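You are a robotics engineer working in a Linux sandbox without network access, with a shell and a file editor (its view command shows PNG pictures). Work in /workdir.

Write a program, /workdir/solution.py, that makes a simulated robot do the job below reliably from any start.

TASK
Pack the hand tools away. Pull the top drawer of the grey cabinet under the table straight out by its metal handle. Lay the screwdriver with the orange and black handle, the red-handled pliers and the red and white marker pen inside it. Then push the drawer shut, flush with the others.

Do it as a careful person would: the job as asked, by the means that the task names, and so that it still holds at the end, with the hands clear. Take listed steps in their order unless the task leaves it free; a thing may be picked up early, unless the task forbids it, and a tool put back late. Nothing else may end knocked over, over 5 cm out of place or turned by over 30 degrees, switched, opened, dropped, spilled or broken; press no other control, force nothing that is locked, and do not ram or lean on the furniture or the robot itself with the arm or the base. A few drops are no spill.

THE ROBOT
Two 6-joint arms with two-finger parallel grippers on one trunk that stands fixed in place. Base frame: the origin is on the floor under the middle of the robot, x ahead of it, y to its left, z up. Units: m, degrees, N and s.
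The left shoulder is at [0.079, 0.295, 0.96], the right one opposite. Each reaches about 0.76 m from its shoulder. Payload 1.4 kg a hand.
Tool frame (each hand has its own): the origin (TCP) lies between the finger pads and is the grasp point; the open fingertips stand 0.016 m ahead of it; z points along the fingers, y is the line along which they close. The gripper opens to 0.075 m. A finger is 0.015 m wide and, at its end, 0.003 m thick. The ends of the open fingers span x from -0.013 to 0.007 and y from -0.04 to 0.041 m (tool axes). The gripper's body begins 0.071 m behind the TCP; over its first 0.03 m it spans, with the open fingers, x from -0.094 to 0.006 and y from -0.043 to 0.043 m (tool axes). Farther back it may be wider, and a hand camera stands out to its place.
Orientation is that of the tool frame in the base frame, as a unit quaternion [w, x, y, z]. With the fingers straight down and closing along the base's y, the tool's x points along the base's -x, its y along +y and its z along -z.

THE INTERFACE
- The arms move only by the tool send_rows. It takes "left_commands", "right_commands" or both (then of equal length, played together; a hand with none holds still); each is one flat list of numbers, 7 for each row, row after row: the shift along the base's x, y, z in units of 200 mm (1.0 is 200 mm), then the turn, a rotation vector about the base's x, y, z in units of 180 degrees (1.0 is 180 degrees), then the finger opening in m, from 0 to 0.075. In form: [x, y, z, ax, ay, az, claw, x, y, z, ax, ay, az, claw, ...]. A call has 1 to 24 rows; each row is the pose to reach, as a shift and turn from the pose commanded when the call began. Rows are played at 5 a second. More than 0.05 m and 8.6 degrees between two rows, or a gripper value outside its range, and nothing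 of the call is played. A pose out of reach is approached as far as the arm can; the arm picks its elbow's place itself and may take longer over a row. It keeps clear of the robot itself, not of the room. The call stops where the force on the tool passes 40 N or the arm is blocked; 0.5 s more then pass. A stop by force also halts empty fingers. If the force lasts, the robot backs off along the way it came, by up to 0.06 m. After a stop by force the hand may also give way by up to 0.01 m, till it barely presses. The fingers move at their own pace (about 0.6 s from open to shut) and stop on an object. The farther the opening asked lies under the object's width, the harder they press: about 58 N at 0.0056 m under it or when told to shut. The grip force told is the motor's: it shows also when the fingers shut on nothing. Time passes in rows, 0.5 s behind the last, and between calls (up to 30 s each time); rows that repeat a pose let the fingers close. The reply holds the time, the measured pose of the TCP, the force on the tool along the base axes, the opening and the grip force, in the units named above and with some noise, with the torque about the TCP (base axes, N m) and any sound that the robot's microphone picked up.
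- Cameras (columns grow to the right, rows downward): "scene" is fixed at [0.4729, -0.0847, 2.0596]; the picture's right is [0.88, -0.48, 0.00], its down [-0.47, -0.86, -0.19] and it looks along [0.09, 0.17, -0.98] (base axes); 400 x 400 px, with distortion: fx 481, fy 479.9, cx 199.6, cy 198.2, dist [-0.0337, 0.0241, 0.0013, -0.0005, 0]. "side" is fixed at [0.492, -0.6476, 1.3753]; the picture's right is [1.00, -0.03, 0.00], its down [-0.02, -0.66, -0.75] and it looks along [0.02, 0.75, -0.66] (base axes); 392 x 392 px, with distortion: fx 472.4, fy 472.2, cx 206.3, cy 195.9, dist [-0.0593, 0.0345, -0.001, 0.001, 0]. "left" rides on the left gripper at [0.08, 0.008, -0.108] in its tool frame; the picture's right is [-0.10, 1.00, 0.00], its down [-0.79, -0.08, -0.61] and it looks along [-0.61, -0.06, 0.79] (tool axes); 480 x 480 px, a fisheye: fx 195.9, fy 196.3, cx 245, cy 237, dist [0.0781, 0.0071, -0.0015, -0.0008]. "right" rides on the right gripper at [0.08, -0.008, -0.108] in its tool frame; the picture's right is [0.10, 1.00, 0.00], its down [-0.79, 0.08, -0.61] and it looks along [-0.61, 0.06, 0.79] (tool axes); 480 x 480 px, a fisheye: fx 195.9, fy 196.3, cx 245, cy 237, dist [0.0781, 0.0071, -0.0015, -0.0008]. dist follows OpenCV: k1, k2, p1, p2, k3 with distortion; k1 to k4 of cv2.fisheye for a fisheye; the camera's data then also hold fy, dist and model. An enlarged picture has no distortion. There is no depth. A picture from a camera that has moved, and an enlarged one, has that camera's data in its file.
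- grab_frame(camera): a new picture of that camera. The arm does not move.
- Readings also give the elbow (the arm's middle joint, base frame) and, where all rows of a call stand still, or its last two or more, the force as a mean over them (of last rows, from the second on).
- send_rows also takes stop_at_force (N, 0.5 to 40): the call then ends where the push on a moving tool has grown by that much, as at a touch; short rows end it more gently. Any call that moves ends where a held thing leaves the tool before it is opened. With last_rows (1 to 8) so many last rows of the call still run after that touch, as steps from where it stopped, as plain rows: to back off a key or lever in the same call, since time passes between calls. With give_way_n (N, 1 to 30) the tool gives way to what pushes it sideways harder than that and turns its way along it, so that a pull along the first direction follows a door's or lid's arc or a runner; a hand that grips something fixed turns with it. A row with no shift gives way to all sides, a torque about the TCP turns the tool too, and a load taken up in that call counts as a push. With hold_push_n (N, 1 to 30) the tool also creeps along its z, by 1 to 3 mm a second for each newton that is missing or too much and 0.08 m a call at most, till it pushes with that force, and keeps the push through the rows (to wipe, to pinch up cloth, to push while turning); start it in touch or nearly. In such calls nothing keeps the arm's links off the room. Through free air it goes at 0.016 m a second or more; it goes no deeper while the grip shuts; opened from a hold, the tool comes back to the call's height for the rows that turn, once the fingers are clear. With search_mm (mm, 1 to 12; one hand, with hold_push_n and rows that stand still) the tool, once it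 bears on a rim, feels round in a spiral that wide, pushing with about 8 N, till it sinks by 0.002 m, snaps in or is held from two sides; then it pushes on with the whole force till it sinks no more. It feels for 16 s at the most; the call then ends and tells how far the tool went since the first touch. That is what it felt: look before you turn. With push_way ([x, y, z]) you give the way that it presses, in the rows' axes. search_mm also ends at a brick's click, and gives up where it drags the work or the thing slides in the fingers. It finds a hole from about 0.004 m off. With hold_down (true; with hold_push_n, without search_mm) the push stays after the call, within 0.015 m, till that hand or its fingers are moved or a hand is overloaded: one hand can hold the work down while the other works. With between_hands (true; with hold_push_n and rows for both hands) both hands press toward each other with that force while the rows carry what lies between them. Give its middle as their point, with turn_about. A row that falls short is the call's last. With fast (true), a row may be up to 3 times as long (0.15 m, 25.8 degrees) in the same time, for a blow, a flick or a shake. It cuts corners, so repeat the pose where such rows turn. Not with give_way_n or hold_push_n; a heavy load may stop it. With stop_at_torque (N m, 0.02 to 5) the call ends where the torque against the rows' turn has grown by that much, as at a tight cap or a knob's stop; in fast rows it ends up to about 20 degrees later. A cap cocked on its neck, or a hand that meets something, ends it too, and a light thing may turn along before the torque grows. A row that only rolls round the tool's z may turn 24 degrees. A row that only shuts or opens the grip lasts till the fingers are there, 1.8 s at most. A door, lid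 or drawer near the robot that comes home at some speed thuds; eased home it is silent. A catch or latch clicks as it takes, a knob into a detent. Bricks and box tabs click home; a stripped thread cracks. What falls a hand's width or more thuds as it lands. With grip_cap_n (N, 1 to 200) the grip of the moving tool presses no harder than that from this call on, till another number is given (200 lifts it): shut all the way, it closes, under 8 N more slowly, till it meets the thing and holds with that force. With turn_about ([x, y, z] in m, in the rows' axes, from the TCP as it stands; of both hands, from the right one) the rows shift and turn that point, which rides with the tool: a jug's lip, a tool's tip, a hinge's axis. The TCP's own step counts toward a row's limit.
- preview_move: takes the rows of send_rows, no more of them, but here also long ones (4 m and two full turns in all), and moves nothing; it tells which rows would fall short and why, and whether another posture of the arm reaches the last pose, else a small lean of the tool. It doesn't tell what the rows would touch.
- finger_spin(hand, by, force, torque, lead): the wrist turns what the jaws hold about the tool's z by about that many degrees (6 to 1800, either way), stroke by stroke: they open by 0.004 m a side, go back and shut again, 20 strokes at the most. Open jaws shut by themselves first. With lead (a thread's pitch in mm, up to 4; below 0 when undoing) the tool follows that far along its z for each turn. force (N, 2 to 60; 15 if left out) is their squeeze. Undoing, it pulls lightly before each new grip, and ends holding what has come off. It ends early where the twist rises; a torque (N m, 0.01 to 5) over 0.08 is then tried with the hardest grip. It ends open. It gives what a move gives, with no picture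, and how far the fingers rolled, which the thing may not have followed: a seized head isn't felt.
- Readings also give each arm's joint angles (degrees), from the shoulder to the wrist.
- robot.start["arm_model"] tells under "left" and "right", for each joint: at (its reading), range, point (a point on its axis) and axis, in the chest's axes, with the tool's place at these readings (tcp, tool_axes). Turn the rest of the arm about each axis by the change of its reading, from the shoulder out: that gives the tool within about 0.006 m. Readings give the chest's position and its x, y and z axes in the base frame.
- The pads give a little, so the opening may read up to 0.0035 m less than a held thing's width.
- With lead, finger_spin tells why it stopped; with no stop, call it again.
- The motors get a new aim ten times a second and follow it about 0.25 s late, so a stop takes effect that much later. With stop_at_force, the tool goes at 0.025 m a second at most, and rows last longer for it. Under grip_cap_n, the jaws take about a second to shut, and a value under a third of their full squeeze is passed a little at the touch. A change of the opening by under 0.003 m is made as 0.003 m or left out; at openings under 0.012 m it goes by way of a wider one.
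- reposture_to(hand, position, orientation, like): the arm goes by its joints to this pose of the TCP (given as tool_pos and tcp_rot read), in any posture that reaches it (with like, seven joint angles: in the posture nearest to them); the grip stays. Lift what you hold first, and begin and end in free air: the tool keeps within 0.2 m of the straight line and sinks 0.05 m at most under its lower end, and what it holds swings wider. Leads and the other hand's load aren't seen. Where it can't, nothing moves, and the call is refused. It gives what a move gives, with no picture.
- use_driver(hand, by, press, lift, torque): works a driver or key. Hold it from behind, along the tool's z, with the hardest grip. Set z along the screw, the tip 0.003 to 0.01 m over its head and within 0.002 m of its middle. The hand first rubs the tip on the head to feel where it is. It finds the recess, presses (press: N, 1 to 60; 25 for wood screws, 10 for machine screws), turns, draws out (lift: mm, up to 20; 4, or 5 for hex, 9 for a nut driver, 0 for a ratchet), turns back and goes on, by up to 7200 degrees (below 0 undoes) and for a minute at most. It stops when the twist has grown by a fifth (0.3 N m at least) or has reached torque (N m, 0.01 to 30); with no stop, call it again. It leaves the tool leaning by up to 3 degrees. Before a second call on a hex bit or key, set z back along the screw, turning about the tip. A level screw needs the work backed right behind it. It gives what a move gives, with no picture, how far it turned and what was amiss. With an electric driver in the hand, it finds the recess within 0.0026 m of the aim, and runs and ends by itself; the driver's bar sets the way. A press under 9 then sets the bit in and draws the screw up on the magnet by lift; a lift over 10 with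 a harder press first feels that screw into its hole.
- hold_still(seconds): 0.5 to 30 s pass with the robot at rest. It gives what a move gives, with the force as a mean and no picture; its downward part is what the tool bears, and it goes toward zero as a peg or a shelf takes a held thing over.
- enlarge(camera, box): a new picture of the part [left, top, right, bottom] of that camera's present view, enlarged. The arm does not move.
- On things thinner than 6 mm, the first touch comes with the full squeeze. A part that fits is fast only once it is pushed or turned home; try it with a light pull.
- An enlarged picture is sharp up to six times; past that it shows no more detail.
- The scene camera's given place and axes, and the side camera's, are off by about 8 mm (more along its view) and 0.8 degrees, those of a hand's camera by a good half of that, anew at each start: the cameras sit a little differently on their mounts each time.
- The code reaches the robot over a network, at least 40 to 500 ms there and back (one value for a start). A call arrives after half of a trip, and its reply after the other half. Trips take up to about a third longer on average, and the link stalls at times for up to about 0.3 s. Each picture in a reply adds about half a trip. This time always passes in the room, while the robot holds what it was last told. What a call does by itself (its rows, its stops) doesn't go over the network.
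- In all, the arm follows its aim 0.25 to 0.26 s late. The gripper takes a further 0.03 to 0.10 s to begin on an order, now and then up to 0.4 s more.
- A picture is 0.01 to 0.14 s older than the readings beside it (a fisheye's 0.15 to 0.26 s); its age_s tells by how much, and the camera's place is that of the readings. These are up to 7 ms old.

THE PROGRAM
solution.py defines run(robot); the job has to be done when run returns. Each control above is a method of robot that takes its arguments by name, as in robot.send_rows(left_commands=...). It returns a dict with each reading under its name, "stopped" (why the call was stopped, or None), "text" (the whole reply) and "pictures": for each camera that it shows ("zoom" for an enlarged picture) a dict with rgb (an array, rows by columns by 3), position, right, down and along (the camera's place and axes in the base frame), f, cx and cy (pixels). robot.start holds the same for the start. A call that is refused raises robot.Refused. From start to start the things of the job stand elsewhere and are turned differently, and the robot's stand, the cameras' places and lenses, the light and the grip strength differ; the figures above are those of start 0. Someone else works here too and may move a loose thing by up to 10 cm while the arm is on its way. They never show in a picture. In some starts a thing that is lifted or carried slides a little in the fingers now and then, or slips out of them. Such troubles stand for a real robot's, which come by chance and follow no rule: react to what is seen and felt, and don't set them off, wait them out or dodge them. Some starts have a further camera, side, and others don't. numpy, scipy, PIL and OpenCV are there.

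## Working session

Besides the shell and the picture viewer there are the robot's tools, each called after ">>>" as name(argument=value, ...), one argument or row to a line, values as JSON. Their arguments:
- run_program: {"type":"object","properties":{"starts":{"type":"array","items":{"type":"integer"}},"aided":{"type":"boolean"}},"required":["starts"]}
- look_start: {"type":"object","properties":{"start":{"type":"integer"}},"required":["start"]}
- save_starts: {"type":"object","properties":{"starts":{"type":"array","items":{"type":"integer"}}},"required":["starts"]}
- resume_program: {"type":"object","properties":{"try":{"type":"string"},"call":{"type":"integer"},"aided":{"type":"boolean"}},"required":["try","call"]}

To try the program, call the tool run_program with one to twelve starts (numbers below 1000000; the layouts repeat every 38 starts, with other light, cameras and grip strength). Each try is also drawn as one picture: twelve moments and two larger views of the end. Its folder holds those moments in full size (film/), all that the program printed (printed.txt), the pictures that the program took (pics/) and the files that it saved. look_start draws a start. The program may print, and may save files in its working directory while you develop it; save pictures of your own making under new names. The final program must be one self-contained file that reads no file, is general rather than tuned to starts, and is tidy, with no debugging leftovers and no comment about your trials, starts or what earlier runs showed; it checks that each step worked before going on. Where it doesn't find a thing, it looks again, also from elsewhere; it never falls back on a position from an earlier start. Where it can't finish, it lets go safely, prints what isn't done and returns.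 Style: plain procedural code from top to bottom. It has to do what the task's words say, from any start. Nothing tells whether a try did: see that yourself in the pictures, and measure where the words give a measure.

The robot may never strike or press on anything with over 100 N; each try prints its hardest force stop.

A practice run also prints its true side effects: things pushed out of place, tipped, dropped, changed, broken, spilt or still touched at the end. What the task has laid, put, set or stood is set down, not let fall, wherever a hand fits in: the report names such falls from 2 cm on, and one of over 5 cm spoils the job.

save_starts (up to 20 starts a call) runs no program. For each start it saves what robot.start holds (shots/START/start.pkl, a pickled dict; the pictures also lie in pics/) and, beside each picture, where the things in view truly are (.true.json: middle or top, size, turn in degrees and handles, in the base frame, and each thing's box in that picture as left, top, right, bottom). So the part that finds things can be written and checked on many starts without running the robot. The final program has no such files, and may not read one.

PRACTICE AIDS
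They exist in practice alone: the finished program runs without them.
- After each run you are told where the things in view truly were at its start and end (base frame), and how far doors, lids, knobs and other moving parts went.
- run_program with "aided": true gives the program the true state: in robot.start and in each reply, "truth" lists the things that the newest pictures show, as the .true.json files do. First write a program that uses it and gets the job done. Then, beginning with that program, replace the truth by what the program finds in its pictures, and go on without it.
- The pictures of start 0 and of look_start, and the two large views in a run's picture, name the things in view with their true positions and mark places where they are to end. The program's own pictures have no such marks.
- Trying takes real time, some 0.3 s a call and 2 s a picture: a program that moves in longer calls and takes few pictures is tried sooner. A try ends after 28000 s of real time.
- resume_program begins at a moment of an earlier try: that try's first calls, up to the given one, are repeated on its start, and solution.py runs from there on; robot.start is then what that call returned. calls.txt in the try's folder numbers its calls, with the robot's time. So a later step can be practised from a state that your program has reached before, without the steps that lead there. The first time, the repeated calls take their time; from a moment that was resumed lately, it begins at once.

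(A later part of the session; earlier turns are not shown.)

>>> run_program(
  starts=[428,429,430,431,432,433,434,435,436,437,438,439],
)

```text
start 428: the program ran to its end; ended at 612 s after 323 calls; force stops 0; side effects: none; picture: runs/062_start428/film.png
truly, at the start (base frame, m): top drawer middle [0.656, 0.062, 0.537], slid to 0.0 (shut 0.0, open 0.315); cross screwdriver middle [0.465, 0.138, 0.775], turned 50.0 degrees; pliers middle [0.696, 0.43, 0.768], turned -51.0 degrees; marker pen middle [0.548, 0.062, 0.769], turned 124.0 degrees; parts brush middle [0.629, 0.333, 0.768], turned -37.0 degrees
truly, at the end (base frame, m): top drawer middle [0.656, 0.062, 0.537], slid to -0.0 (shut 0.0, open 0.315); cross screwdriver middle [0.736, 0.072, 0.531], turned 43.0 degrees; pliers middle [0.695, 0.127, 0.523], turned 60.0 degrees; marker pen middle [0.73, 0.121, 0.525], turned -122.0 degrees; parts box latch middle [0.279, 0.704, 0.782], turned to 13.0 degrees (shut 0.0, open 110.0); motor end bell middle [0.273, 0.741, 0.773], turned -42.0 degrees; motor bulkhead middle [0.28, 0.732, 0.766], turned 39.0 degrees; parts box lid middle [0.306, 0.728, 0.786], turned to 6.8 degrees (shut 0.0, open 172.0); parts box middle [0.305, 0.726, 0.77], turned -45.0 degrees; slot car chassis middle [0.319, 0.722, 0.771], turned -45.0 degrees; rear axle middle [0.283, 0.766, 0.773], turned -58.0 degrees; short rear axle middle [0.291, 0.768, 0.774], turned -51.0 degrees; slot car chassis middle [0.327, 0.729, 0.771], turned -45.0 degrees; brush holder middle [0.348, 0.695, 0.769], turned -45.0 degrees; slot car chassis middle [0.333, 0.736, 0.771], turned -45.0 degrees; body clip middle [0.354, 0.709, 0.769], turned -45.0 degrees
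truly, parts that move: top drawer slides from 0 (shut) to 315 (open) mm: 0 at the start, 0 to 293 on the way, -0 at the end; parts box latch turns from 0 (shut) to 110 (open) degrees: 13 at the start, 13 to 13 on the way, 13 at the end; parts box lid turns from 0 (shut) to 172 (open) degrees: 6.8 at the start, 6.8 to 6.8 on the way, 6.8 at the end; second drawer slides from 0 (shut) to 315 (open) mm: 0 at the start, 0 to 0 on the way, 0 at the end; third drawer slides from 0 (shut) to 315 (open) mm: 0 at the start, 0 to 0 on the way, 0 at the end; armature tester button slides from 0 (shut) to 3 (open) mm: -0 at the start, -0 to -0 on the way, -0 at the end; cleaner start button slides from 0 (shut) to 3 (open) mm: -0 at the start, -0 to -0 on the way, -0 at the end; cleaner lid turns from 0 (shut) to 100 (open) degrees: -0 at the start, -0 to -0 on the way, -0 at the end
Trouble: the screwdriver slipped out of the fingers.
The three tools are in the drawer, and it is shut.

start 429: the program ran to its end; ended at 478 s after 239 calls; force stops 0; side effects: none; picture: runs/062_start429/film.png
truly, at the start (base frame, m): top drawer middle [0.585, 0.062, 0.537], slid to 0.0 (shut 0.0, open 0.315); cross screwdriver middle [0.319, 0.331, 0.775], turned 114.0 degrees; pliers middle [0.728, 0.399, 0.768], turned -43.0 degrees; marker pen middle [0.649, 0.113, 0.769], turned 105.0 degrees; parts brush middle [0.558, 0.333, 0.768], turned -37.0 degrees
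truly, at the end (base frame, m): top drawer middle [0.585, 0.062, 0.537], slid to -0.0 (shut 0.0, open 0.315); cross screwdriver middle [0.609, 0.124, 0.531], turned 51.0 degrees; pliers middle [0.654, 0.102, 0.523], turned -133.0 degrees; marker pen middle [0.59, 0.031, 0.535], turned 76.0 degrees; parts box latch middle [0.209, 0.704, 0.782], turned to 13.0 degrees (shut 0.0, open 110.0); parts box lid middle [0.235, 0.727, 0.786], turned to 6.8 degrees (shut 0.0, open 172.0); motor armature middle [0.255, 0.687, 0.774], turned -107.0 degrees; parts box middle [0.235, 0.726, 0.77], turned -45.0 degrees; slot car chassis middle [0.248, 0.722, 0.771], turned -45.0 degrees; brush holder middle [0.277, 0.695, 0.769], turned -45.0 degrees; body clip middle [0.284, 0.709, 0.769], turned -45.0 degrees; scorched armature middle [0.401, 0.517, 0.768], turned -53.0 degrees; parts tray middle [0.421, 0.534, 0.767], turned -45.0 degrees; rear wheelset middle [0.454, 0.519, 0.769], turned -70.0 degrees
truly, parts that move: top drawer slides from 0 (shut) to 315 (open) mm: 0 at the start, 0 to 299.2 on the way, -0 at the end; parts box latch turns from 0 (shut) to 110 (open) degrees: 13 at the start, 13 to 13 on the way, 13 at the end; parts box lid turns from 0 (shut) to 172 (open) degrees: 6.8 at the start, 6.8 to 6.8 on the way, 6.8 at the end; second drawer slides from 0 (shut) to 315 (open) mm: 0 at the start, 0 to 0 on the way, 0 at the end; third drawer slides from 0 (shut) to 315 (open) mm: 0 at the start, 0 to 0 on the way, 0 at the end; armature tester button slides from 0 (shut) to 3 (open) mm: -0 at the start, -0 to -0 on the way, -0 at the end; gauss meter button slides from 0 (shut) to 3 (open) mm: -0 at the start, -0 to -0 on the way, -0 at the end; fourth drawer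 slides from 0 (shut) to 315 (open) mm: 0 at the start, 0 to 0 on the way, 0 at the end
The three tools are in the drawer, and it is shut.

start 430: the program ran to its end; ended at 504 s after 244 calls; force stops 0; side effects: none; picture: runs/062_start430/film.png
truly, at the start (base frame, m): top drawer middle [0.585, 0.062, 0.537], slid to 0.0 (shut 0.0, open 0.315); cross screwdriver middle [0.416, 0.238, 0.775], turned -126.0 degrees; pliers middle [0.686, 0.392, 0.768], turned 147.0 degrees; marker pen middle [0.499, -0.005, 0.769], turned 11.0 degrees; split tyre middle [0.382, 0.544, 0.767], turned -45.0 degrees; scorched armature middle [0.401, 0.517, 0.768], turned -53.0 degrees; parts tray middle [0.421, 0.534, 0.767], turned -45.0 degrees; chipped motor magnet middle [0.402, 0.578, 0.768], turned -45.0 degrees; motor armature middle [0.43, 0.555, 0.768], turned -25.0 degrees; rear wheelset middle [0.454, 0.519, 0.769], turned -70.0 degrees; motor armature middle [0.261, 0.678, 0.765], turned -150.0 degrees; motor armature middle [0.255, 0.687, 0.774], turned -107.0 degrees; brush holder middle [0.277, 0.695, 0.769], turned -45.0 degrees; parts box latch middle [0.209, 0.704, 0.782], turned to 13.0 degrees (shut 0.0, open 110.0); gear guard middle [0.271, 0.702, 0.767], turned -45.0 degrees; body clip middle [0.284, 0.709, 0.769], turned -45.0 degrees
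truly, at the end (base frame, m): top drawer middle [0.585, 0.062, 0.537], slid to 0.0001 (shut 0.0, open 0.315); cross screwdriver middle [0.627, 0.151, 0.531], turned 52.0 degrees; pliers middle [0.672, 0.102, 0.523], turned -135.0 degrees; marker pen middle [0.624, 0.022, 0.529], turned 23.0 degrees; parts box latch middle [0.209, 0.704, 0.782], turned to 13.0 degrees (shut 0.0, open 110.0); parts box lid middle [0.235, 0.727, 0.786], turned to 6.8 degrees (shut 0.0, open 172.0); slot car chassis middle [0.248, 0.722, 0.771], turned -45.0 degrees; parts box middle [0.235, 0.726, 0.77], turned -45.0 degrees; brush holder middle [0.277, 0.695, 0.769], turned -45.0 degrees; slot car chassis middle [0.256, 0.728, 0.771], turned -45.0 degrees; body clip middle [0.284, 0.709, 0.769], turned -45.0 degrees; slot car chassis middle [0.263, 0.735, 0.771], turned -45.0 degrees; parts tray middle [0.421, 0.534, 0.767], turned -45.0 degrees; rear wheelset middle [0.454, 0.519, 0.769], turned -70.0 degrees; gauss meter button middle [0.494, 0.654, 0.787], slid to -0.0 (shut 0.0, open 0.003)
truly, parts that move: top drawer slides from 0 (shut) to 315 (open) mm: 0 at the start, 0 to 306.8 on the way, 0.1 at the end; parts box latch turns from 0 (shut) to 110 (open) degrees: 13 at the start, 13 to 13 on the way, 13 at the end; parts box lid turns from 0 (shut) to 172 (open) degrees: 6.8 at the start, 6.8 to 6.8 on the way, 6.8 at the end; second drawer slides from 0 (shut) to 315 (open) mm: 0 at the start, 0 to 0 on the way, 0 at the end; third drawer slides from 0 (shut) to 315 (open) mm: 0 at the start, 0 to 0 on the way, 0 at the end; armature tester button slides from 0 (shut) to 3 (open) mm: -0 at the start, -0 to -0 on the way, -0 at the end; gauss meter button slides from 0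 (shut) to 3 (open) mm: -0 at the start, -0 to -0 on the way, -0 at the end; cleaner start button slides from 0 (shut) to 3 (open) mm: -0 at the start, -0 to -0 on the way, -0 at the end
Trouble: the marker slipped out of the fingers.
The three tools are in the drawer, and it is shut.

start 431: the program ran to its end; ended at 380 s after 186 calls; force stops 0; side effects: none; picture: runs/062_start431/film.png
truly, at the start (base frame, m): top drawer middle [0.585, 0.133, 0.537], slid to 0.0 (shut 0.0, open 0.315); cross screwdriver middle [0.36, 0.369, 0.775], turned 125.0 degrees; pliers middle [0.59, 0.523, 0.768], turned -47.0 degrees; marker pen middle [0.598, 0.098, 0.769], turned 177.0 degrees; parts brush middle [0.558, 0.403, 0.768], turned -37.0 degrees; scorched armature middle [0.401, 0.588, 0.768], turned -53.0 degrees; rear wheelset middle [0.454, 0.59, 0.769], turned -70.0 degrees; sponge middle [0.7, 0.29, 0.776]; parts tray middle [0.42, 0.605, 0.767], turned -45.0 degrees; split tyre middle [0.382, 0.615, 0.767], turned -45.0 degrees; motor armature middle [0.429, 0.626, 0.768], turned -25.0 degrees
truly, at the end (base frame, m): top drawer middle [0.585, 0.133, 0.537], slid to -0.0 (shut 0.0, open 0.315); cross screwdriver middle [0.615, 0.222, 0.531], turned 53.0 degrees; pliers middle [0.636, 0.128, 0.524], turned -126.0 degrees; marker pen middle [0.631, 0.205, 0.523], turned -121.0 degrees; parts box lid middle [0.235, 0.798, 0.786], turned to 6.8 degrees (shut 0.0, open 172.0); brush holder middle [0.277, 0.766, 0.769], turned -45.0 degrees; parts box middle [0.235, 0.797, 0.77], turned -45.0 degrees; body clip middle [0.284, 0.78, 0.769], turned -45.0 degrees; parts tray middle [0.42, 0.605, 0.767], turned -45.0 degrees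; motor armature middle [0.429, 0.626, 0.768], turned -25.0 degrees; rear wheelset middle [0.454, 0.59, 0.769], turned -70.0 degrees; throttle plunger middle [0.036, 0.984, 0.81], slid to -0.0 (shut 0.0, open 0.013)
truly, parts that move: top drawer slides from 0 (shut) to 315 (open) mm: 0 at the start, 0 to 299.5 on the way, -0 at the end; parts box lid turns from 0 (shut) to 172 (open) degrees: 6.8 at the start, 6.8 to 6.8 on the way, 6.8 at the end; gauss meter button slides from 0 (shut) to 3 (open) mm: -0 at the start, -0 to -0 on the way, -0 at the end; throttle plunger slides from 0 (shut) to 13 (open) mm: -0 at the start, -0 to -0 on the way, -0 at the end; second drawer slides from 0 (shut) to 315 (open) mm: 0 at the start, 0 to 0 on the way, 0 at the end; third drawer slides from 0 (shut) to 315 (open) mm: 0 at the start, 0 to 0 on the way, 0 at the end; fourth drawer slides from 0 (shut) to 315 (open) mm: 0 at the start, 0 to 0 on the way, 0 at the end; armature tester button slides from 0 (shut) to 3 (open) mm: -0 at the start, -0 to -0 on the way, -0 at the end
The three tools are in the drawer, and it is shut.

start 432: the program ran to its end; ended at 669 s after 316 calls; force stops 0; side effects: none; picture: runs/062_start432/film.png
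truly, at the start (base frame, m): top drawer middle [0.656, 0.062, 0.537], slid to 0.0 (shut 0.0, open 0.315); cross screwdriver middle [0.527, 0.219, 0.775], turned -104.0 degrees; pliers middle [0.734, 0.424, 0.768], turned 45.0 degrees; marker pen middle [0.543, 0.075, 0.769], turned -115.0 degrees; parts brush middle [0.629, 0.332, 0.768], turned -37.0 degrees; scorched armature middle [0.472, 0.517, 0.768], turned -53.0 degrees; split tyre middle [0.453, 0.544, 0.767], turned -45.0 degrees; rear wheelset middle [0.525, 0.519, 0.769], turned -70.0 degrees; parts tray middle [0.491, 0.534, 0.767], turned -45.0 degrees; motor armature middle [0.5, 0.555, 0.768], turned -25.0 degrees
truly, at the end (base frame, m): top drawer middle [0.656, 0.062, 0.537], slid to 0.0 (shut 0.0, open 0.315); cross screwdriver middle [0.759, 0.114, 0.531], turned 18.0 degrees; pliers middle [0.692, 0.166, 0.535], turned 60.0 degrees; marker pen middle [0.641, 0.018, 0.528], turned 125.0 degrees; parts box latch middle [0.279, 0.704, 0.782], turned to 13.0 degrees (shut 0.0, open 110.0); parts box lid middle [0.306, 0.727, 0.786], turned to 6.8 degrees (shut 0.0, open 172.0); parts box middle [0.306, 0.726, 0.77], turned -45.0 degrees; motor armature middle [0.332, 0.678, 0.765], turned -150.0 degrees; slot car chassis middle [0.319, 0.722, 0.771], turned -45.0 degrees; brush holder middle [0.348, 0.695, 0.769], turned -45.0 degrees; body clip middle [0.355, 0.709, 0.769], turned -45.0 degrees; throttle plunger middle [0.107, 0.914, 0.81], slid to -0.0 (shut 0.0, open 0.013); speed controller middle [0.113, 0.919, 0.779], turned -45.0 degrees; controller lead middle [0.186, 0.936, 0.765]; parts tray middle [0.491, 0.534, 0.767], turned -45.0 degrees
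truly, parts that move: top drawer slides from 0 (shut) to 315 (open) mm: 0 at the start, 0 to 296.8 on the way, 0 at the end; parts box latch turns from 0 (shut) to 110 (open) degrees: 13 at the start, 13 to 13 on the way, 13 at the end; parts box lid turns from 0 (shut) to 172 (open) degrees: 6.8 at the start, 6.8 to 6.8 on the way, 6.8 at the end; second drawer slides from 0 (shut) to 315 (open) mm: 0 at the start, 0 to 0 on the way, 0 at the end; third drawer slides from 0 (shut) to 315 (open) mm: 0 at the start, 0 to 0 on the way, 0 at the end; fourth drawer slides from 0 (shut) to 315 (open) mm: 0 at the start, 0 to 0 on the way, 0 at the end; armature tester button slides from 0 (shut) to 3 (open) mm: -0 at the start, -0 to -0 on the way, -0 at the end; gauss meter button slides from 0 (shut) to 3 (open) mm: -0 at the start, -0 to -0 on the way, -0 at the end
The three tools are in the drawer, and it is shut.

start 433: the program ran to its end; ended at 738 s after 334 calls; force stops 0; side effects: none; picture: runs/062_start433/film.png
truly, at the start (base frame, m): top drawer middle [0.656, 0.062, 0.537], slid to 0.0 (shut 0.0, open 0.315); cross screwdriver middle [0.369, 0.296, 0.775], turned -128.0 degrees; pliers middle [0.727, 0.439, 0.768], turned 119.0 degrees; marker pen middle [0.58, 0.164, 0.769], turned 72.0 degrees; parts brush middle [0.629, 0.333, 0.768], turned -37.0 degrees
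truly, at the end (base frame, m): top drawer middle [0.656, 0.062, 0.537], slid to 0.0002 (shut 0.0, open 0.315); pliers middle [0.712, 0.082, 0.524], turned -136.0 degrees; marker pen middle [0.702, 0.104, 0.536], turned -131.0 degrees; parts box latch middle [0.279, 0.704, 0.782], turned to 13.0 degrees (shut 0.0, open 110.0); motor end bell middle [0.273, 0.741, 0.773], turned -42.0 degrees; parts box lid middle [0.306, 0.728, 0.786], turned to 6.8 degrees (shut 0.0, open 172.0); parts box middle [0.305, 0.726, 0.77], turned -45.0 degrees; slot car chassis middle [0.319, 0.722, 0.771], turned -45.0 degrees; rear axle middle [0.283, 0.766, 0.773], turned -58.0 degrees; short rear axle middle [0.291, 0.768, 0.774], turned -51.0 degrees; slot car chassis middle [0.327, 0.729, 0.771], turned -45.0 degrees; brush holder middle [0.348, 0.695, 0.769], turned -45.0 degrees; slot car chassis middle [0.333, 0.736, 0.771], turned -45.0 degrees; body clip middle [0.354, 0.709, 0.769], turned -45.0 degrees; throttle plunger middle [0.107, 0.914, 0.81], slid to -0.0 (shut 0.0, open 0.013); speed controller middle [0.113, 0.919, 0.779], turned -45.0 degrees
truly, parts that move: top drawer slides from 0 (shut) to 315 (open) mm: 0 at the start, 0 to 284 on the way, 0.2 at the end; parts box latch turns from 0 (shut) to 110 (open) degrees: 13 at the start, 13 to 13 on the way, 13 at the end; parts box lid turns from 0 (shut) to 172 (open) degrees: 6.8 at the start, 6.8 to 6.8 on the way, 6.8 at the end; second drawer slides from 0 (shut) to 315 (open) mm: 0 at the start, 0 to 0 on the way, 0 at the end; third drawer slides from 0 (shut) to 315 (open) mm: 0 at the start, 0 to 0 on the way, 0 at the end; armature tester button slides from 0 (shut) to 3 (open) mm: -0 at the start, -0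 to -0 on the way, -0 at the end; gauss meter button slides from 0 (shut) to 3 (open) mm: -0 at the start, -0 to -0 on the way, -0 at the end; throttle plunger slides from 0 (shut) to 13 (open) mm: -0 at the start, -0 to -0 on the way, -0 at the end
The three tools are in the drawer, and it is shut.

start 434: the program ran to its end; ended at 379 s after 189 calls; force stops 0; side effects: none; picture: runs/062_start434/film.png
truly, at the start (base frame, m): top drawer middle [0.585, 0.062, 0.537], slid to 0.0 (shut 0.0, open 0.315); cross screwdriver middle [0.333, 0.245, 0.775], turned -55.0 degrees; pliers middle [0.655, 0.395, 0.768], turned -94.0 degrees; marker pen middle [0.529, 0.158, 0.769], turned -17.0 degrees; parts brush middle [0.559, 0.332, 0.768], turned -37.0 degrees
truly, at the end (base frame, m): top drawer middle [0.585, 0.062, 0.537], slid to -0.0 (shut 0.0, open 0.315); cross screwdriver middle [0.613, 0.131, 0.531], turned 37.0 degrees; pliers middle [0.666, 0.067, 0.524], turned -136.0 degrees; marker pen middle [0.654, 0.134, 0.525], turned 45.0 degrees; parts box lid middle [0.235, 0.727, 0.786], turned to 6.8 degrees (shut 0.0, open 172.0); parts box middle [0.235, 0.726, 0.77], turned -45.0 degrees; brush holder middle [0.277, 0.695, 0.769], turned -45.0 degrees; throttle plunger middle [0.037, 0.914, 0.81], slid to -0.0 (shut 0.0, open 0.013); parts tray middle [0.421, 0.534, 0.767], turned -45.0 degrees; speed controller middle [0.042, 0.919, 0.779], turned -45.0 degrees; controller lead middle [0.115, 0.936, 0.765]; rear wheelset middle [0.454, 0.519, 0.769], turned -70.0 degrees; gauss meter button middle [0.494, 0.654, 0.787], slid to -0.0 (shut 0.0, open 0.003)
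truly, parts that move: top drawer slides from 0 (shut) to 315 (open) mm: 0 at the start, 0 to 300.5 on the way, -0 at the end; parts box lid turns from 0 (shut) to 172 (open) degrees: 6.8 at the start, 6.8 to 6.8 on the way, 6.8 at the end; throttle plunger slides from 0 (shut) to 13 (open) mm: -0 at the start, -0 to -0 on the way, -0 at the end; second drawer slides from 0 (shut) to 315 (open) mm: 0 at the start, 0 to 0 on the way, 0 at the end; third drawer slides from 0 (shut) to 315 (open) mm: 0 at the start, 0 to 0 on the way, 0 at the end; fourth drawer slides from 0 (shut) to 315 (open) mm: 0 at the start, 0 to 0 on the way, 0 at the end; armature tester button slides from 0 (shut) to 3 (open) mm: -0 at the start, -0 to -0 on the way, -0 at the end; gauss meter button slides from 0 (shut) to 3 (open) mm: -0 at the start, -0 to -0 on the way, -0 at the end
The three tools are in the drawer, and it is shut.

start 435: the program ran to its end; ended at 446 s after 228 calls; force stops 0; side effects: none; picture: runs/062_start435/film.png
truly, at the start (base frame, m): top drawer middle [0.585, 0.062, 0.537], slid to 0.0 (shut 0.0, open 0.315); cross screwdriver middle [0.275, 0.278, 0.775], turned 44.0 degrees; pliers middle [0.713, 0.374, 0.768], turned -68.0 degrees; marker pen middle [0.638, 0.085, 0.769], turned -175.0 degrees; parts brush middle [0.559, 0.332, 0.768], turned -37.0 degrees; scorched armature middle [0.401, 0.517, 0.768], turned -53.0 degrees; rear wheelset middle [0.454, 0.519, 0.769], turned -70.0 degrees; parts tray middle [0.421, 0.534, 0.767], turned -45.0 degrees; split tyre middle [0.382, 0.544, 0.767], turned -45.0 degrees; sponge middle [0.7, 0.219, 0.776]; motor armature middle [0.43, 0.555, 0.768], turned -25.0 degrees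; chipped motor magnet middle [0.402, 0.578, 0.768], turned -45.0 degrees
truly, at the end (base frame, m): top drawer middle [0.585, 0.062, 0.537], slid to 0.0002 (shut 0.0, open 0.315); cross screwdriver middle [0.601, 0.146, 0.531], turned 61.0 degrees; pliers middle [0.637, 0.034, 0.523], turned -121.0 degrees; marker pen middle [0.639, 0.153, 0.523], turned -122.0 degrees; parts box lid middle [0.235, 0.727, 0.786], turned to 6.8 degrees (shut 0.0, open 172.0); parts box middle [0.235, 0.726, 0.77], turned -45.0 degrees; parts tray middle [0.421, 0.534, 0.767], turned -45.0 degrees; rear wheelset middle [0.454, 0.519, 0.769], turned -70.0 degrees
truly, parts that move: top drawer slides from 0 (shut) to 315 (open) mm: 0 at the start, 0 to 304.9 on the way, 0.2 at the end; parts box lid turns from 0 (shut) to 172 (open) degrees: 6.8 at the start, 6.8 to 6.8 on the way, 6.8 at the end; gauss meter button slides from 0 (shut) to 3 (open) mm: -0 at the start, -0 to -0 on the way, -0 at the end; second drawer slides from 0 (shut) to 315 (open) mm: 0 at the start, 0 to 0 on the way, 0 at the end; third drawer slides from 0 (shut) to 315 (open) mm: 0 at the start, 0 to 0 on the way, 0 at the end; fourth drawer slides from 0 (shut) to 315 (open) mm: 0 at the start, 0 to 0 on the way, 0 at the end; armature tester button slides from 0 (shut) to 3 (open) mm: -0 at the start, -0 to -0 on the way, -0 at the end; bench scale tare button slides from 0 (shut) to 2 (open) mm: -0 at the start, -0 to -0 on the way, -0 at the end
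The three tools are in the drawer, and it is shut.

start 436: the program ran to its end; ended at 371 s after 192 calls; force stops 0; side effects: none; picture: runs/062_start436/film.png
truly, at the start (base frame, m): top drawer middle [0.585, 0.133, 0.537], slid to 0.0 (shut 0.0, open 0.315); cross screwdriver middle [0.368, 0.289, 0.775], turned -124.0 degrees; pliers middle [0.684, 0.521, 0.768], turned -34.0 degrees; marker pen middle [0.7, 0.145, 0.769], turned 113.0 degrees; parts brush middle [0.558, 0.403, 0.768], turned -37.0 degrees; scorched armature middle [0.401, 0.588, 0.768], turned -53.0 degrees; sponge middle [0.7, 0.29, 0.776]; rear wheelset middle [0.454, 0.59, 0.769], turned -70.0 degrees; parts tray middle [0.42, 0.605, 0.767], turned -45.0 degrees; split tyre middle [0.382, 0.615, 0.767], turned -45.0 degrees
truly, at the end (base frame, m): top drawer middle [0.585, 0.133, 0.537], slid to -0.0 (shut 0.0, open 0.315); cross screwdriver middle [0.588, 0.217, 0.523], turned 41.0 degrees; pliers middle [0.642, 0.111, 0.523], turned -121.0 degrees; marker pen middle [0.612, 0.147, 0.523], turned 64.0 degrees; scorched armature middle [0.401, 0.588, 0.768], turned -53.0 degrees; parts tray middle [0.42, 0.605, 0.767], turned -45.0 degrees; rear wheelset middle [0.454, 0.59, 0.769], turned -70.0 degrees
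truly, parts that move: top drawer slides from 0 (shut) to 315 (open) mm: 0 at the start, 0 to 288.9 on the way, -0 at the end; gauss meter button slides from 0 (shut) to 3 (open) mm: -0 at the start, -0 to -0 on the way, -0 at the end; second drawer slides from 0 (shut) to 315 (open) mm: 0 at the start, 0 to 0 on the way, 0 at the end; third drawer slides from 0 (shut) to 315 (open) mm: 0 at the start, 0 to 0 on the way, 0 at the end; fourth drawer slides from 0 (shut) to 315 (open) mm: 0 at the start, 0 to 0 on the way, 0 at the end; fifth drawer slides from 0 (shut) to 315 (open) mm: 0 at the start, 0 to 0 on the way, 0 at the end; armature tester button slides from 0 (shut) to 3 (open) mm: -0 at the start, -0 to -0 on the way, -0 at the end; cleaner start button slides from 0 (shut) to 3 (open) mm: -0 at the start, -0 to -0 on the way, -0 at the end
The three tools are in the drawer, and it is shut.

start 437: the program ran to its end; ended at 454 s after 226 calls; force stops 0; side effects: none; picture: runs/062_start437/film.png
truly, at the start (base frame, m): top drawer middle [0.621, 0.168, 0.537], slid to 0.0 (shut 0.0, open 0.315); cross screwdriver middle [0.394, 0.428, 0.775], turned -50.0 degrees; pliers middle [0.692, 0.522, 0.768], turned -180.0 degrees; marker pen middle [0.6, 0.053, 0.769], turned -98.0 degrees; parts brush middle [0.594, 0.439, 0.768], turned -37.0 degrees; sponge middle [0.735, 0.326, 0.776]; cleaning rag middle [0.646, 0.192, 0.623], its own corners [[0.487, 0.183, 0.623], [0.648, 0.036, 0.624], [0.797, 0.198, 0.623], [0.636, 0.345, 0.624]], 100% lying open; scorched armature middle [0.436, 0.623, 0.768], turned -53.0 degrees
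truly, at the end (base frame, m): top drawer middle [0.621, 0.168, 0.537], slid to -0.0 (shut 0.0, open 0.315); cross screwdriver middle [0.638, 0.239, 0.531], turned 42.0 degrees; pliers middle [0.68, 0.21, 0.523], turned -151.0 degrees; marker pen middle [0.689, 0.123, 0.523], turned -145.0 degrees; scorched armature middle [0.436, 0.623, 0.768], turned -53.0 degrees; parts tray middle [0.456, 0.64, 0.767], turned -45.0 degrees; rear wheelset middle [0.489, 0.625, 0.769], turned -70.0 degrees
truly, parts that move: top drawer slides from 0 (shut) to 315 (open) mm: 0 at the start, 0 to 284.9 on the way, -0 at the end; second drawer slides from 0 (shut) to 315 (open) mm: 0 at the start, 0 to 0 on the way, 0 at the end; third drawer slides from 0 (shut) to 315 (open) mm: 0 at the start, 0 to 0 on the way, 0 at the end; fourth drawer slides from 0 (shut) to 315 (open) mm: 0 at the start, 0 to 0 on the way, 0 at the end; fifth drawer slides from 0 (shut) to 315 (open) mm: 0 at the start, 0 to 0 on the way, 0 at the end; armature tester button slides from 0 (shut) to 3 (open) mm: -0 at the start, -0 to -0 on the way, -0 at the end; gauss meter button slides from 0 (shut) to 3 (open) mm: -0 at the start, -0 to -0 on the way, -0 at the end; parts box latch turns from 0 (shut) to 110 (open) degrees: 13 at the start, 13 to 13 on the way, 13 at the end
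The three tools are in the drawer, and it is shut.

start 438: the program ran to its end; ended at 390 s after 188 calls; force stops 0; side effects: none; picture: runs/062_start438/film.png
truly, at the start (base frame, m): top drawer middle [0.585, 0.133, 0.537], slid to 0.0 (shut 0.0, open 0.315); cross screwdriver middle [0.41, 0.212, 0.775], turned -73.0 degrees; pliers middle [0.645, 0.482, 0.768], turned -49.0 degrees; marker pen middle [0.672, 0.173, 0.769], turned 134.0 degrees; parts brush middle [0.559, 0.403, 0.768], turned -37.0 degrees; scorched armature middle [0.401, 0.588, 0.768], turned -53.0 degrees; rear wheelset middle [0.454, 0.589, 0.769], turned -70.0 degrees; split tyre middle [0.382, 0.615, 0.767], turned -45.0 degrees; parts tray middle [0.421, 0.605, 0.767], turned -45.0 degrees; sponge middle [0.7, 0.29, 0.776]; motor armature middle [0.43, 0.625, 0.768], turned -25.0 degrees; cleaning rag middle [0.611, 0.156, 0.623], its own corners [[0.452, 0.147, 0.623], [0.613, 0.0, 0.624], [0.762, 0.162, 0.623], [0.601, 0.309, 0.624]], 100% lying open
truly, at the end (base frame, m): top drawer middle [0.585, 0.133, 0.537], slid to -0.0 (shut 0.0, open 0.315); cross screwdriver middle [0.599, 0.202, 0.531], turned 39.0 degrees; pliers middle [0.636, 0.121, 0.524], turned -117.0 degrees; marker pen middle [0.595, 0.135, 0.527], turned 61.0 degrees; parts box lid middle [0.235, 0.798, 0.786], turned to 6.8 degrees (shut 0.0, open 172.0); parts box middle [0.235, 0.797, 0.77], turned -45.0 degrees; parts tray middle [0.421, 0.605, 0.767], turned -45.0 degrees; rear wheelset middle [0.454, 0.589, 0.769], turned -70.0 degrees; speed controller middle [0.042, 0.99, 0.779], turned -45.0 degrees; controller lead middle [0.115, 1.007, 0.765]
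truly, parts that move: top drawer slides from 0 (shut) to 315 (open) mm: 0 at the start, 0 to 284.8 on the way, -0 at the end; parts box lid turns from 0 (shut) to 172 (open) degrees: 6.8 at the start, 6.8 to 6.8 on the way, 6.8 at the end; second drawer slides from 0 (shut) to 315 (open) mm: 0 at the start, 0 to 0 on the way, 0 at the end; third drawer slides from 0 (shut) to 315 (open) mm: 0 at the start, 0 to 0 on the way, 0 at the end; fourth drawer slides from 0 (shut) to 315 (open) mm: 0 at the start, 0 to 0 on the way, 0 at the end; armature tester button slides from 0 (shut) to 3 (open) mm: -0 at the start, -0 to -0 on the way, -0 at the end; parts box latch turns from 0 (shut) to 110 (open) degrees: 13 at the start, 13 to 13 on the way, 13 at the end; throttle plunger slides from 0 (shut) to 13 (open) mm: -0 at the start, -0 to -0 on the way, -0 at the end
The three tools are in the drawer, and it is shut.

start 439: the program ran to its end; ended at 411 s after 188 calls; force stops 0; side effects: none; picture: runs/062_start439/film.png
truly, at the start (base frame, m): top drawer middle [0.585, 0.133, 0.537], slid to 0.0 (shut 0.0, open 0.315); cross screwdriver middle [0.392, 0.301, 0.775], turned -171.0 degrees; pliers middle [0.648, 0.446, 0.768], turned 109.0 degrees; marker pen middle [0.547, 0.108, 0.769], turned -53.0 degrees; parts brush middle [0.558, 0.403, 0.768], turned -37.0 degrees; sponge middle [0.7, 0.29, 0.776]; scorched armature middle [0.401, 0.588, 0.768], turned -53.0 degrees; rear wheelset middle [0.454, 0.59, 0.769], turned -70.0 degrees
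truly, at the end (base frame, m): top drawer middle [0.585, 0.133, 0.537], slid to -0.0 (shut 0.0, open 0.315); cross screwdriver middle [0.608, 0.22, 0.531], turned 46.0 degrees; pliers middle [0.646, 0.141, 0.523], turned 60.0 degrees; marker pen middle [0.649, 0.214, 0.524], turned 40.0 degrees; parts box lid middle [0.235, 0.798, 0.786], turned to 6.8 degrees (shut 0.0, open 172.0); slot car chassis middle [0.248, 0.793, 0.771], turned -45.0 degrees; parts box middle [0.235, 0.797, 0.77], turned -45.0 degrees; parts tray middle [0.42, 0.605, 0.767], turned -45.0 degrees; motor armature middle [0.429, 0.626, 0.768], turned -25.0 degrees; rear wheelset middle [0.454, 0.59, 0.769], turned -70.0 degrees; speed controller middle [0.042, 0.99, 0.779], turned -45.0 degrees
truly, parts that move: top drawer slides from 0 (shut) to 315 (open) mm: 0 at the start, 0 to 300.3 on the way, -0 at the end; parts box lid turns from 0 (shut) to 172 (open) degrees: 6.8 at the start, 6.8 to 6.8 on the way, 6.8 at the end; second drawer slides from 0 (shut) to 315 (open) mm: 0 at the start, 0 to 0 on the way, 0 at the end; third drawer slides from 0 (shut) to 315 (open) mm: 0 at the start, 0 to 0 on the way, 0 at the end; armature tester button slides from 0 (shut) to 3 (open) mm: -0 at the start, -0 to -0 on the way, -0 at the end; cleaner start button slides from 0 (shut) to 3 (open) mm: -0 at the start, -0 to -0 on the way, -0 at the end; gauss meter button slides from 0 (shut) to 3 (open) mm: -0 at the start, -0 to -0 on the way, -0 at the end; bench scale tare button slides from 0 (shut) to 2 (open) mm: -0 at the start, -0 to -0 on the way, -0 at the end
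The three tools are in the drawer, and it is shut.
```

View /workdir/runs/062_start433/film.png

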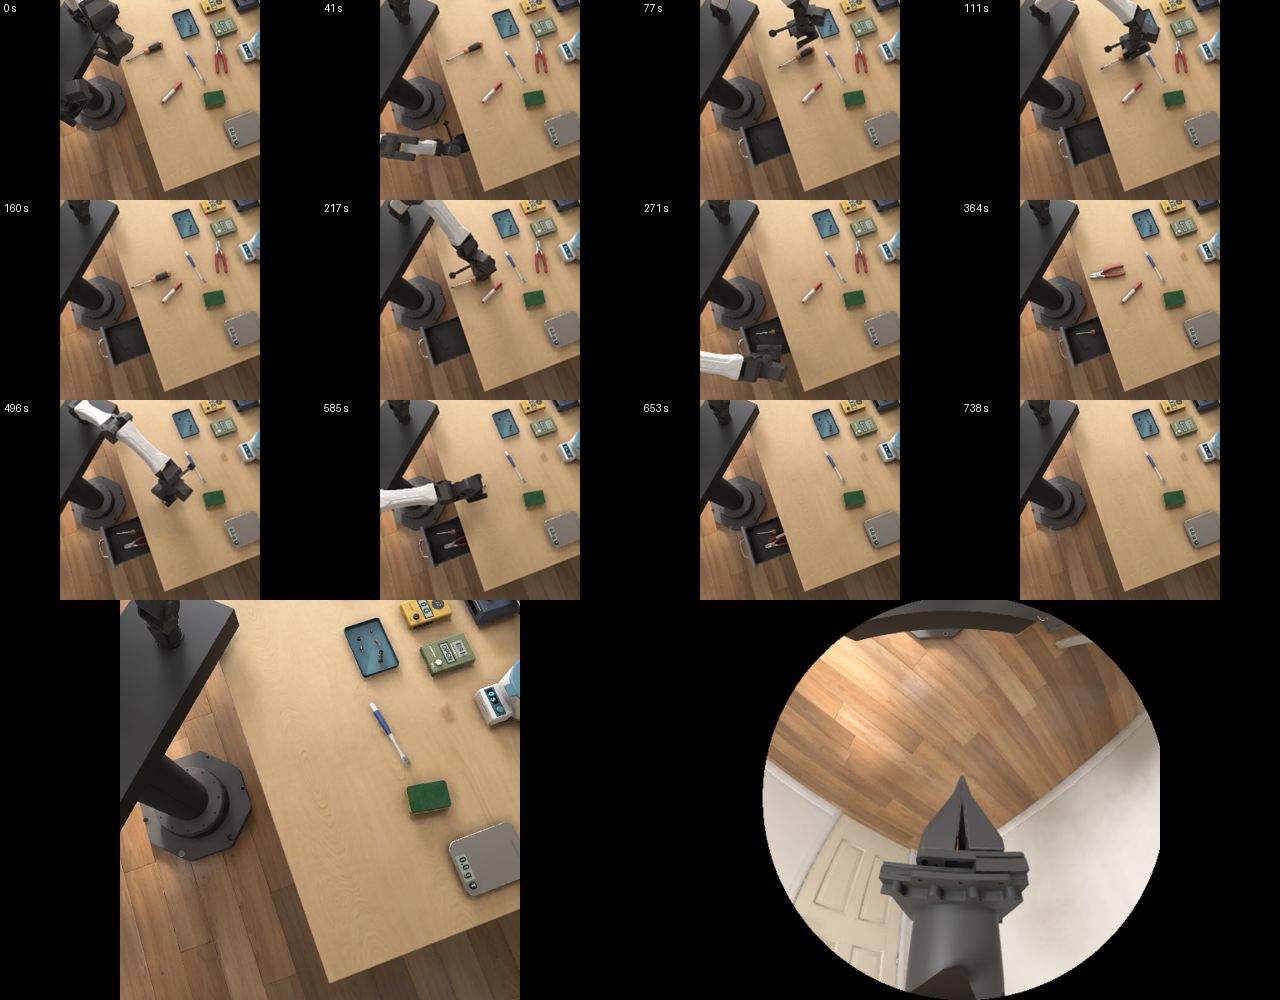

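```bash
cd /workdir && ls runs/062_start433/pics/*.png | xargs -n1 basename | tr '\n' ' '; ls runs/062_start433/film
```

```text
000_left.png 000_right.png 000_scene.png 000_side.png 004_scene.png 009_right.png 013_right.png 031_scene.png 035_left.png 039_left.png 042_scene.png 046_left.png 050_left.png 066_left.png 094_scene.png 099_right.png 106_left.png 117_left.png 130_left.png 154_right.png 157_scene.png 161_left.png 165_left.png 175_left.png 200_scene.png 204_right.png 208_right.png 219_right.png 232_right.png 247_right.png 250_scene.png 254_left.png 257_left.png 270_left.png 299_scene.png 303_right.png 306_right.png 318_right.png 329_right.png 340_right.png 343_right.png 347_scene.png 348_side.png 351_left.png 354_left.png 357_left.png 360_left.png 364_left.png 00_0s.png
01_41s.png
02_77s.png
03_111s.png
04_160s.png
05_217s.png
06_271s.png
07_364s.png
08_496s.png
09_585s.png
10_653s.png
11_738s.png
```

```bash
cd /workdir && python3 - <<'E'
from PIL import Image
d='runs/062_start433/'
a=Image.open(d+'pics/340_right.png').convert('RGB');b=Image.open(d+'pics/343_right.png').convert('RGB');c=Image.open(d+'pics/347_scene.png').convert('RGB').crop((60,210,200,350)).resize((480,480),Image.LANCZOS)
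o=Image.new('RGB',(1440,480));[o.paste(x,(480*i,0)) for i,x in enumerate((a,b,c))];o.save('exp/check433.png')
E
md5sum solution.py final_v6.py runs/062_start433/solution.py; awk 'length>120' solution.py | wc -l; grep -nE 'truth|open\(|pickle|DBG|_log|start [0-9]' solution.py; grep -n 'print(' solution.py
```

```text
ef0310ae77d3283c6d99722e1957482a  solution.py
ef0310ae77d3283c6d99722e1957482a  final_v6.py
ef0310ae77d3283c6d99722e1957482a  runs/062_start433/solution.py
0
1144:        print(f"Trouble: the {tool.name} slipped out of the fingers.")
1213:            print(f"The {hand} hand could not be taken away: {trouble}.")
1229:                print(f"Trouble: {trouble}.")
1235:        print(f"Stopped: {trouble}.")
1239:    print(f"Not done: {', '.join(undone)}." if undone else "The three tools are in the drawer, and it is shut.")
```

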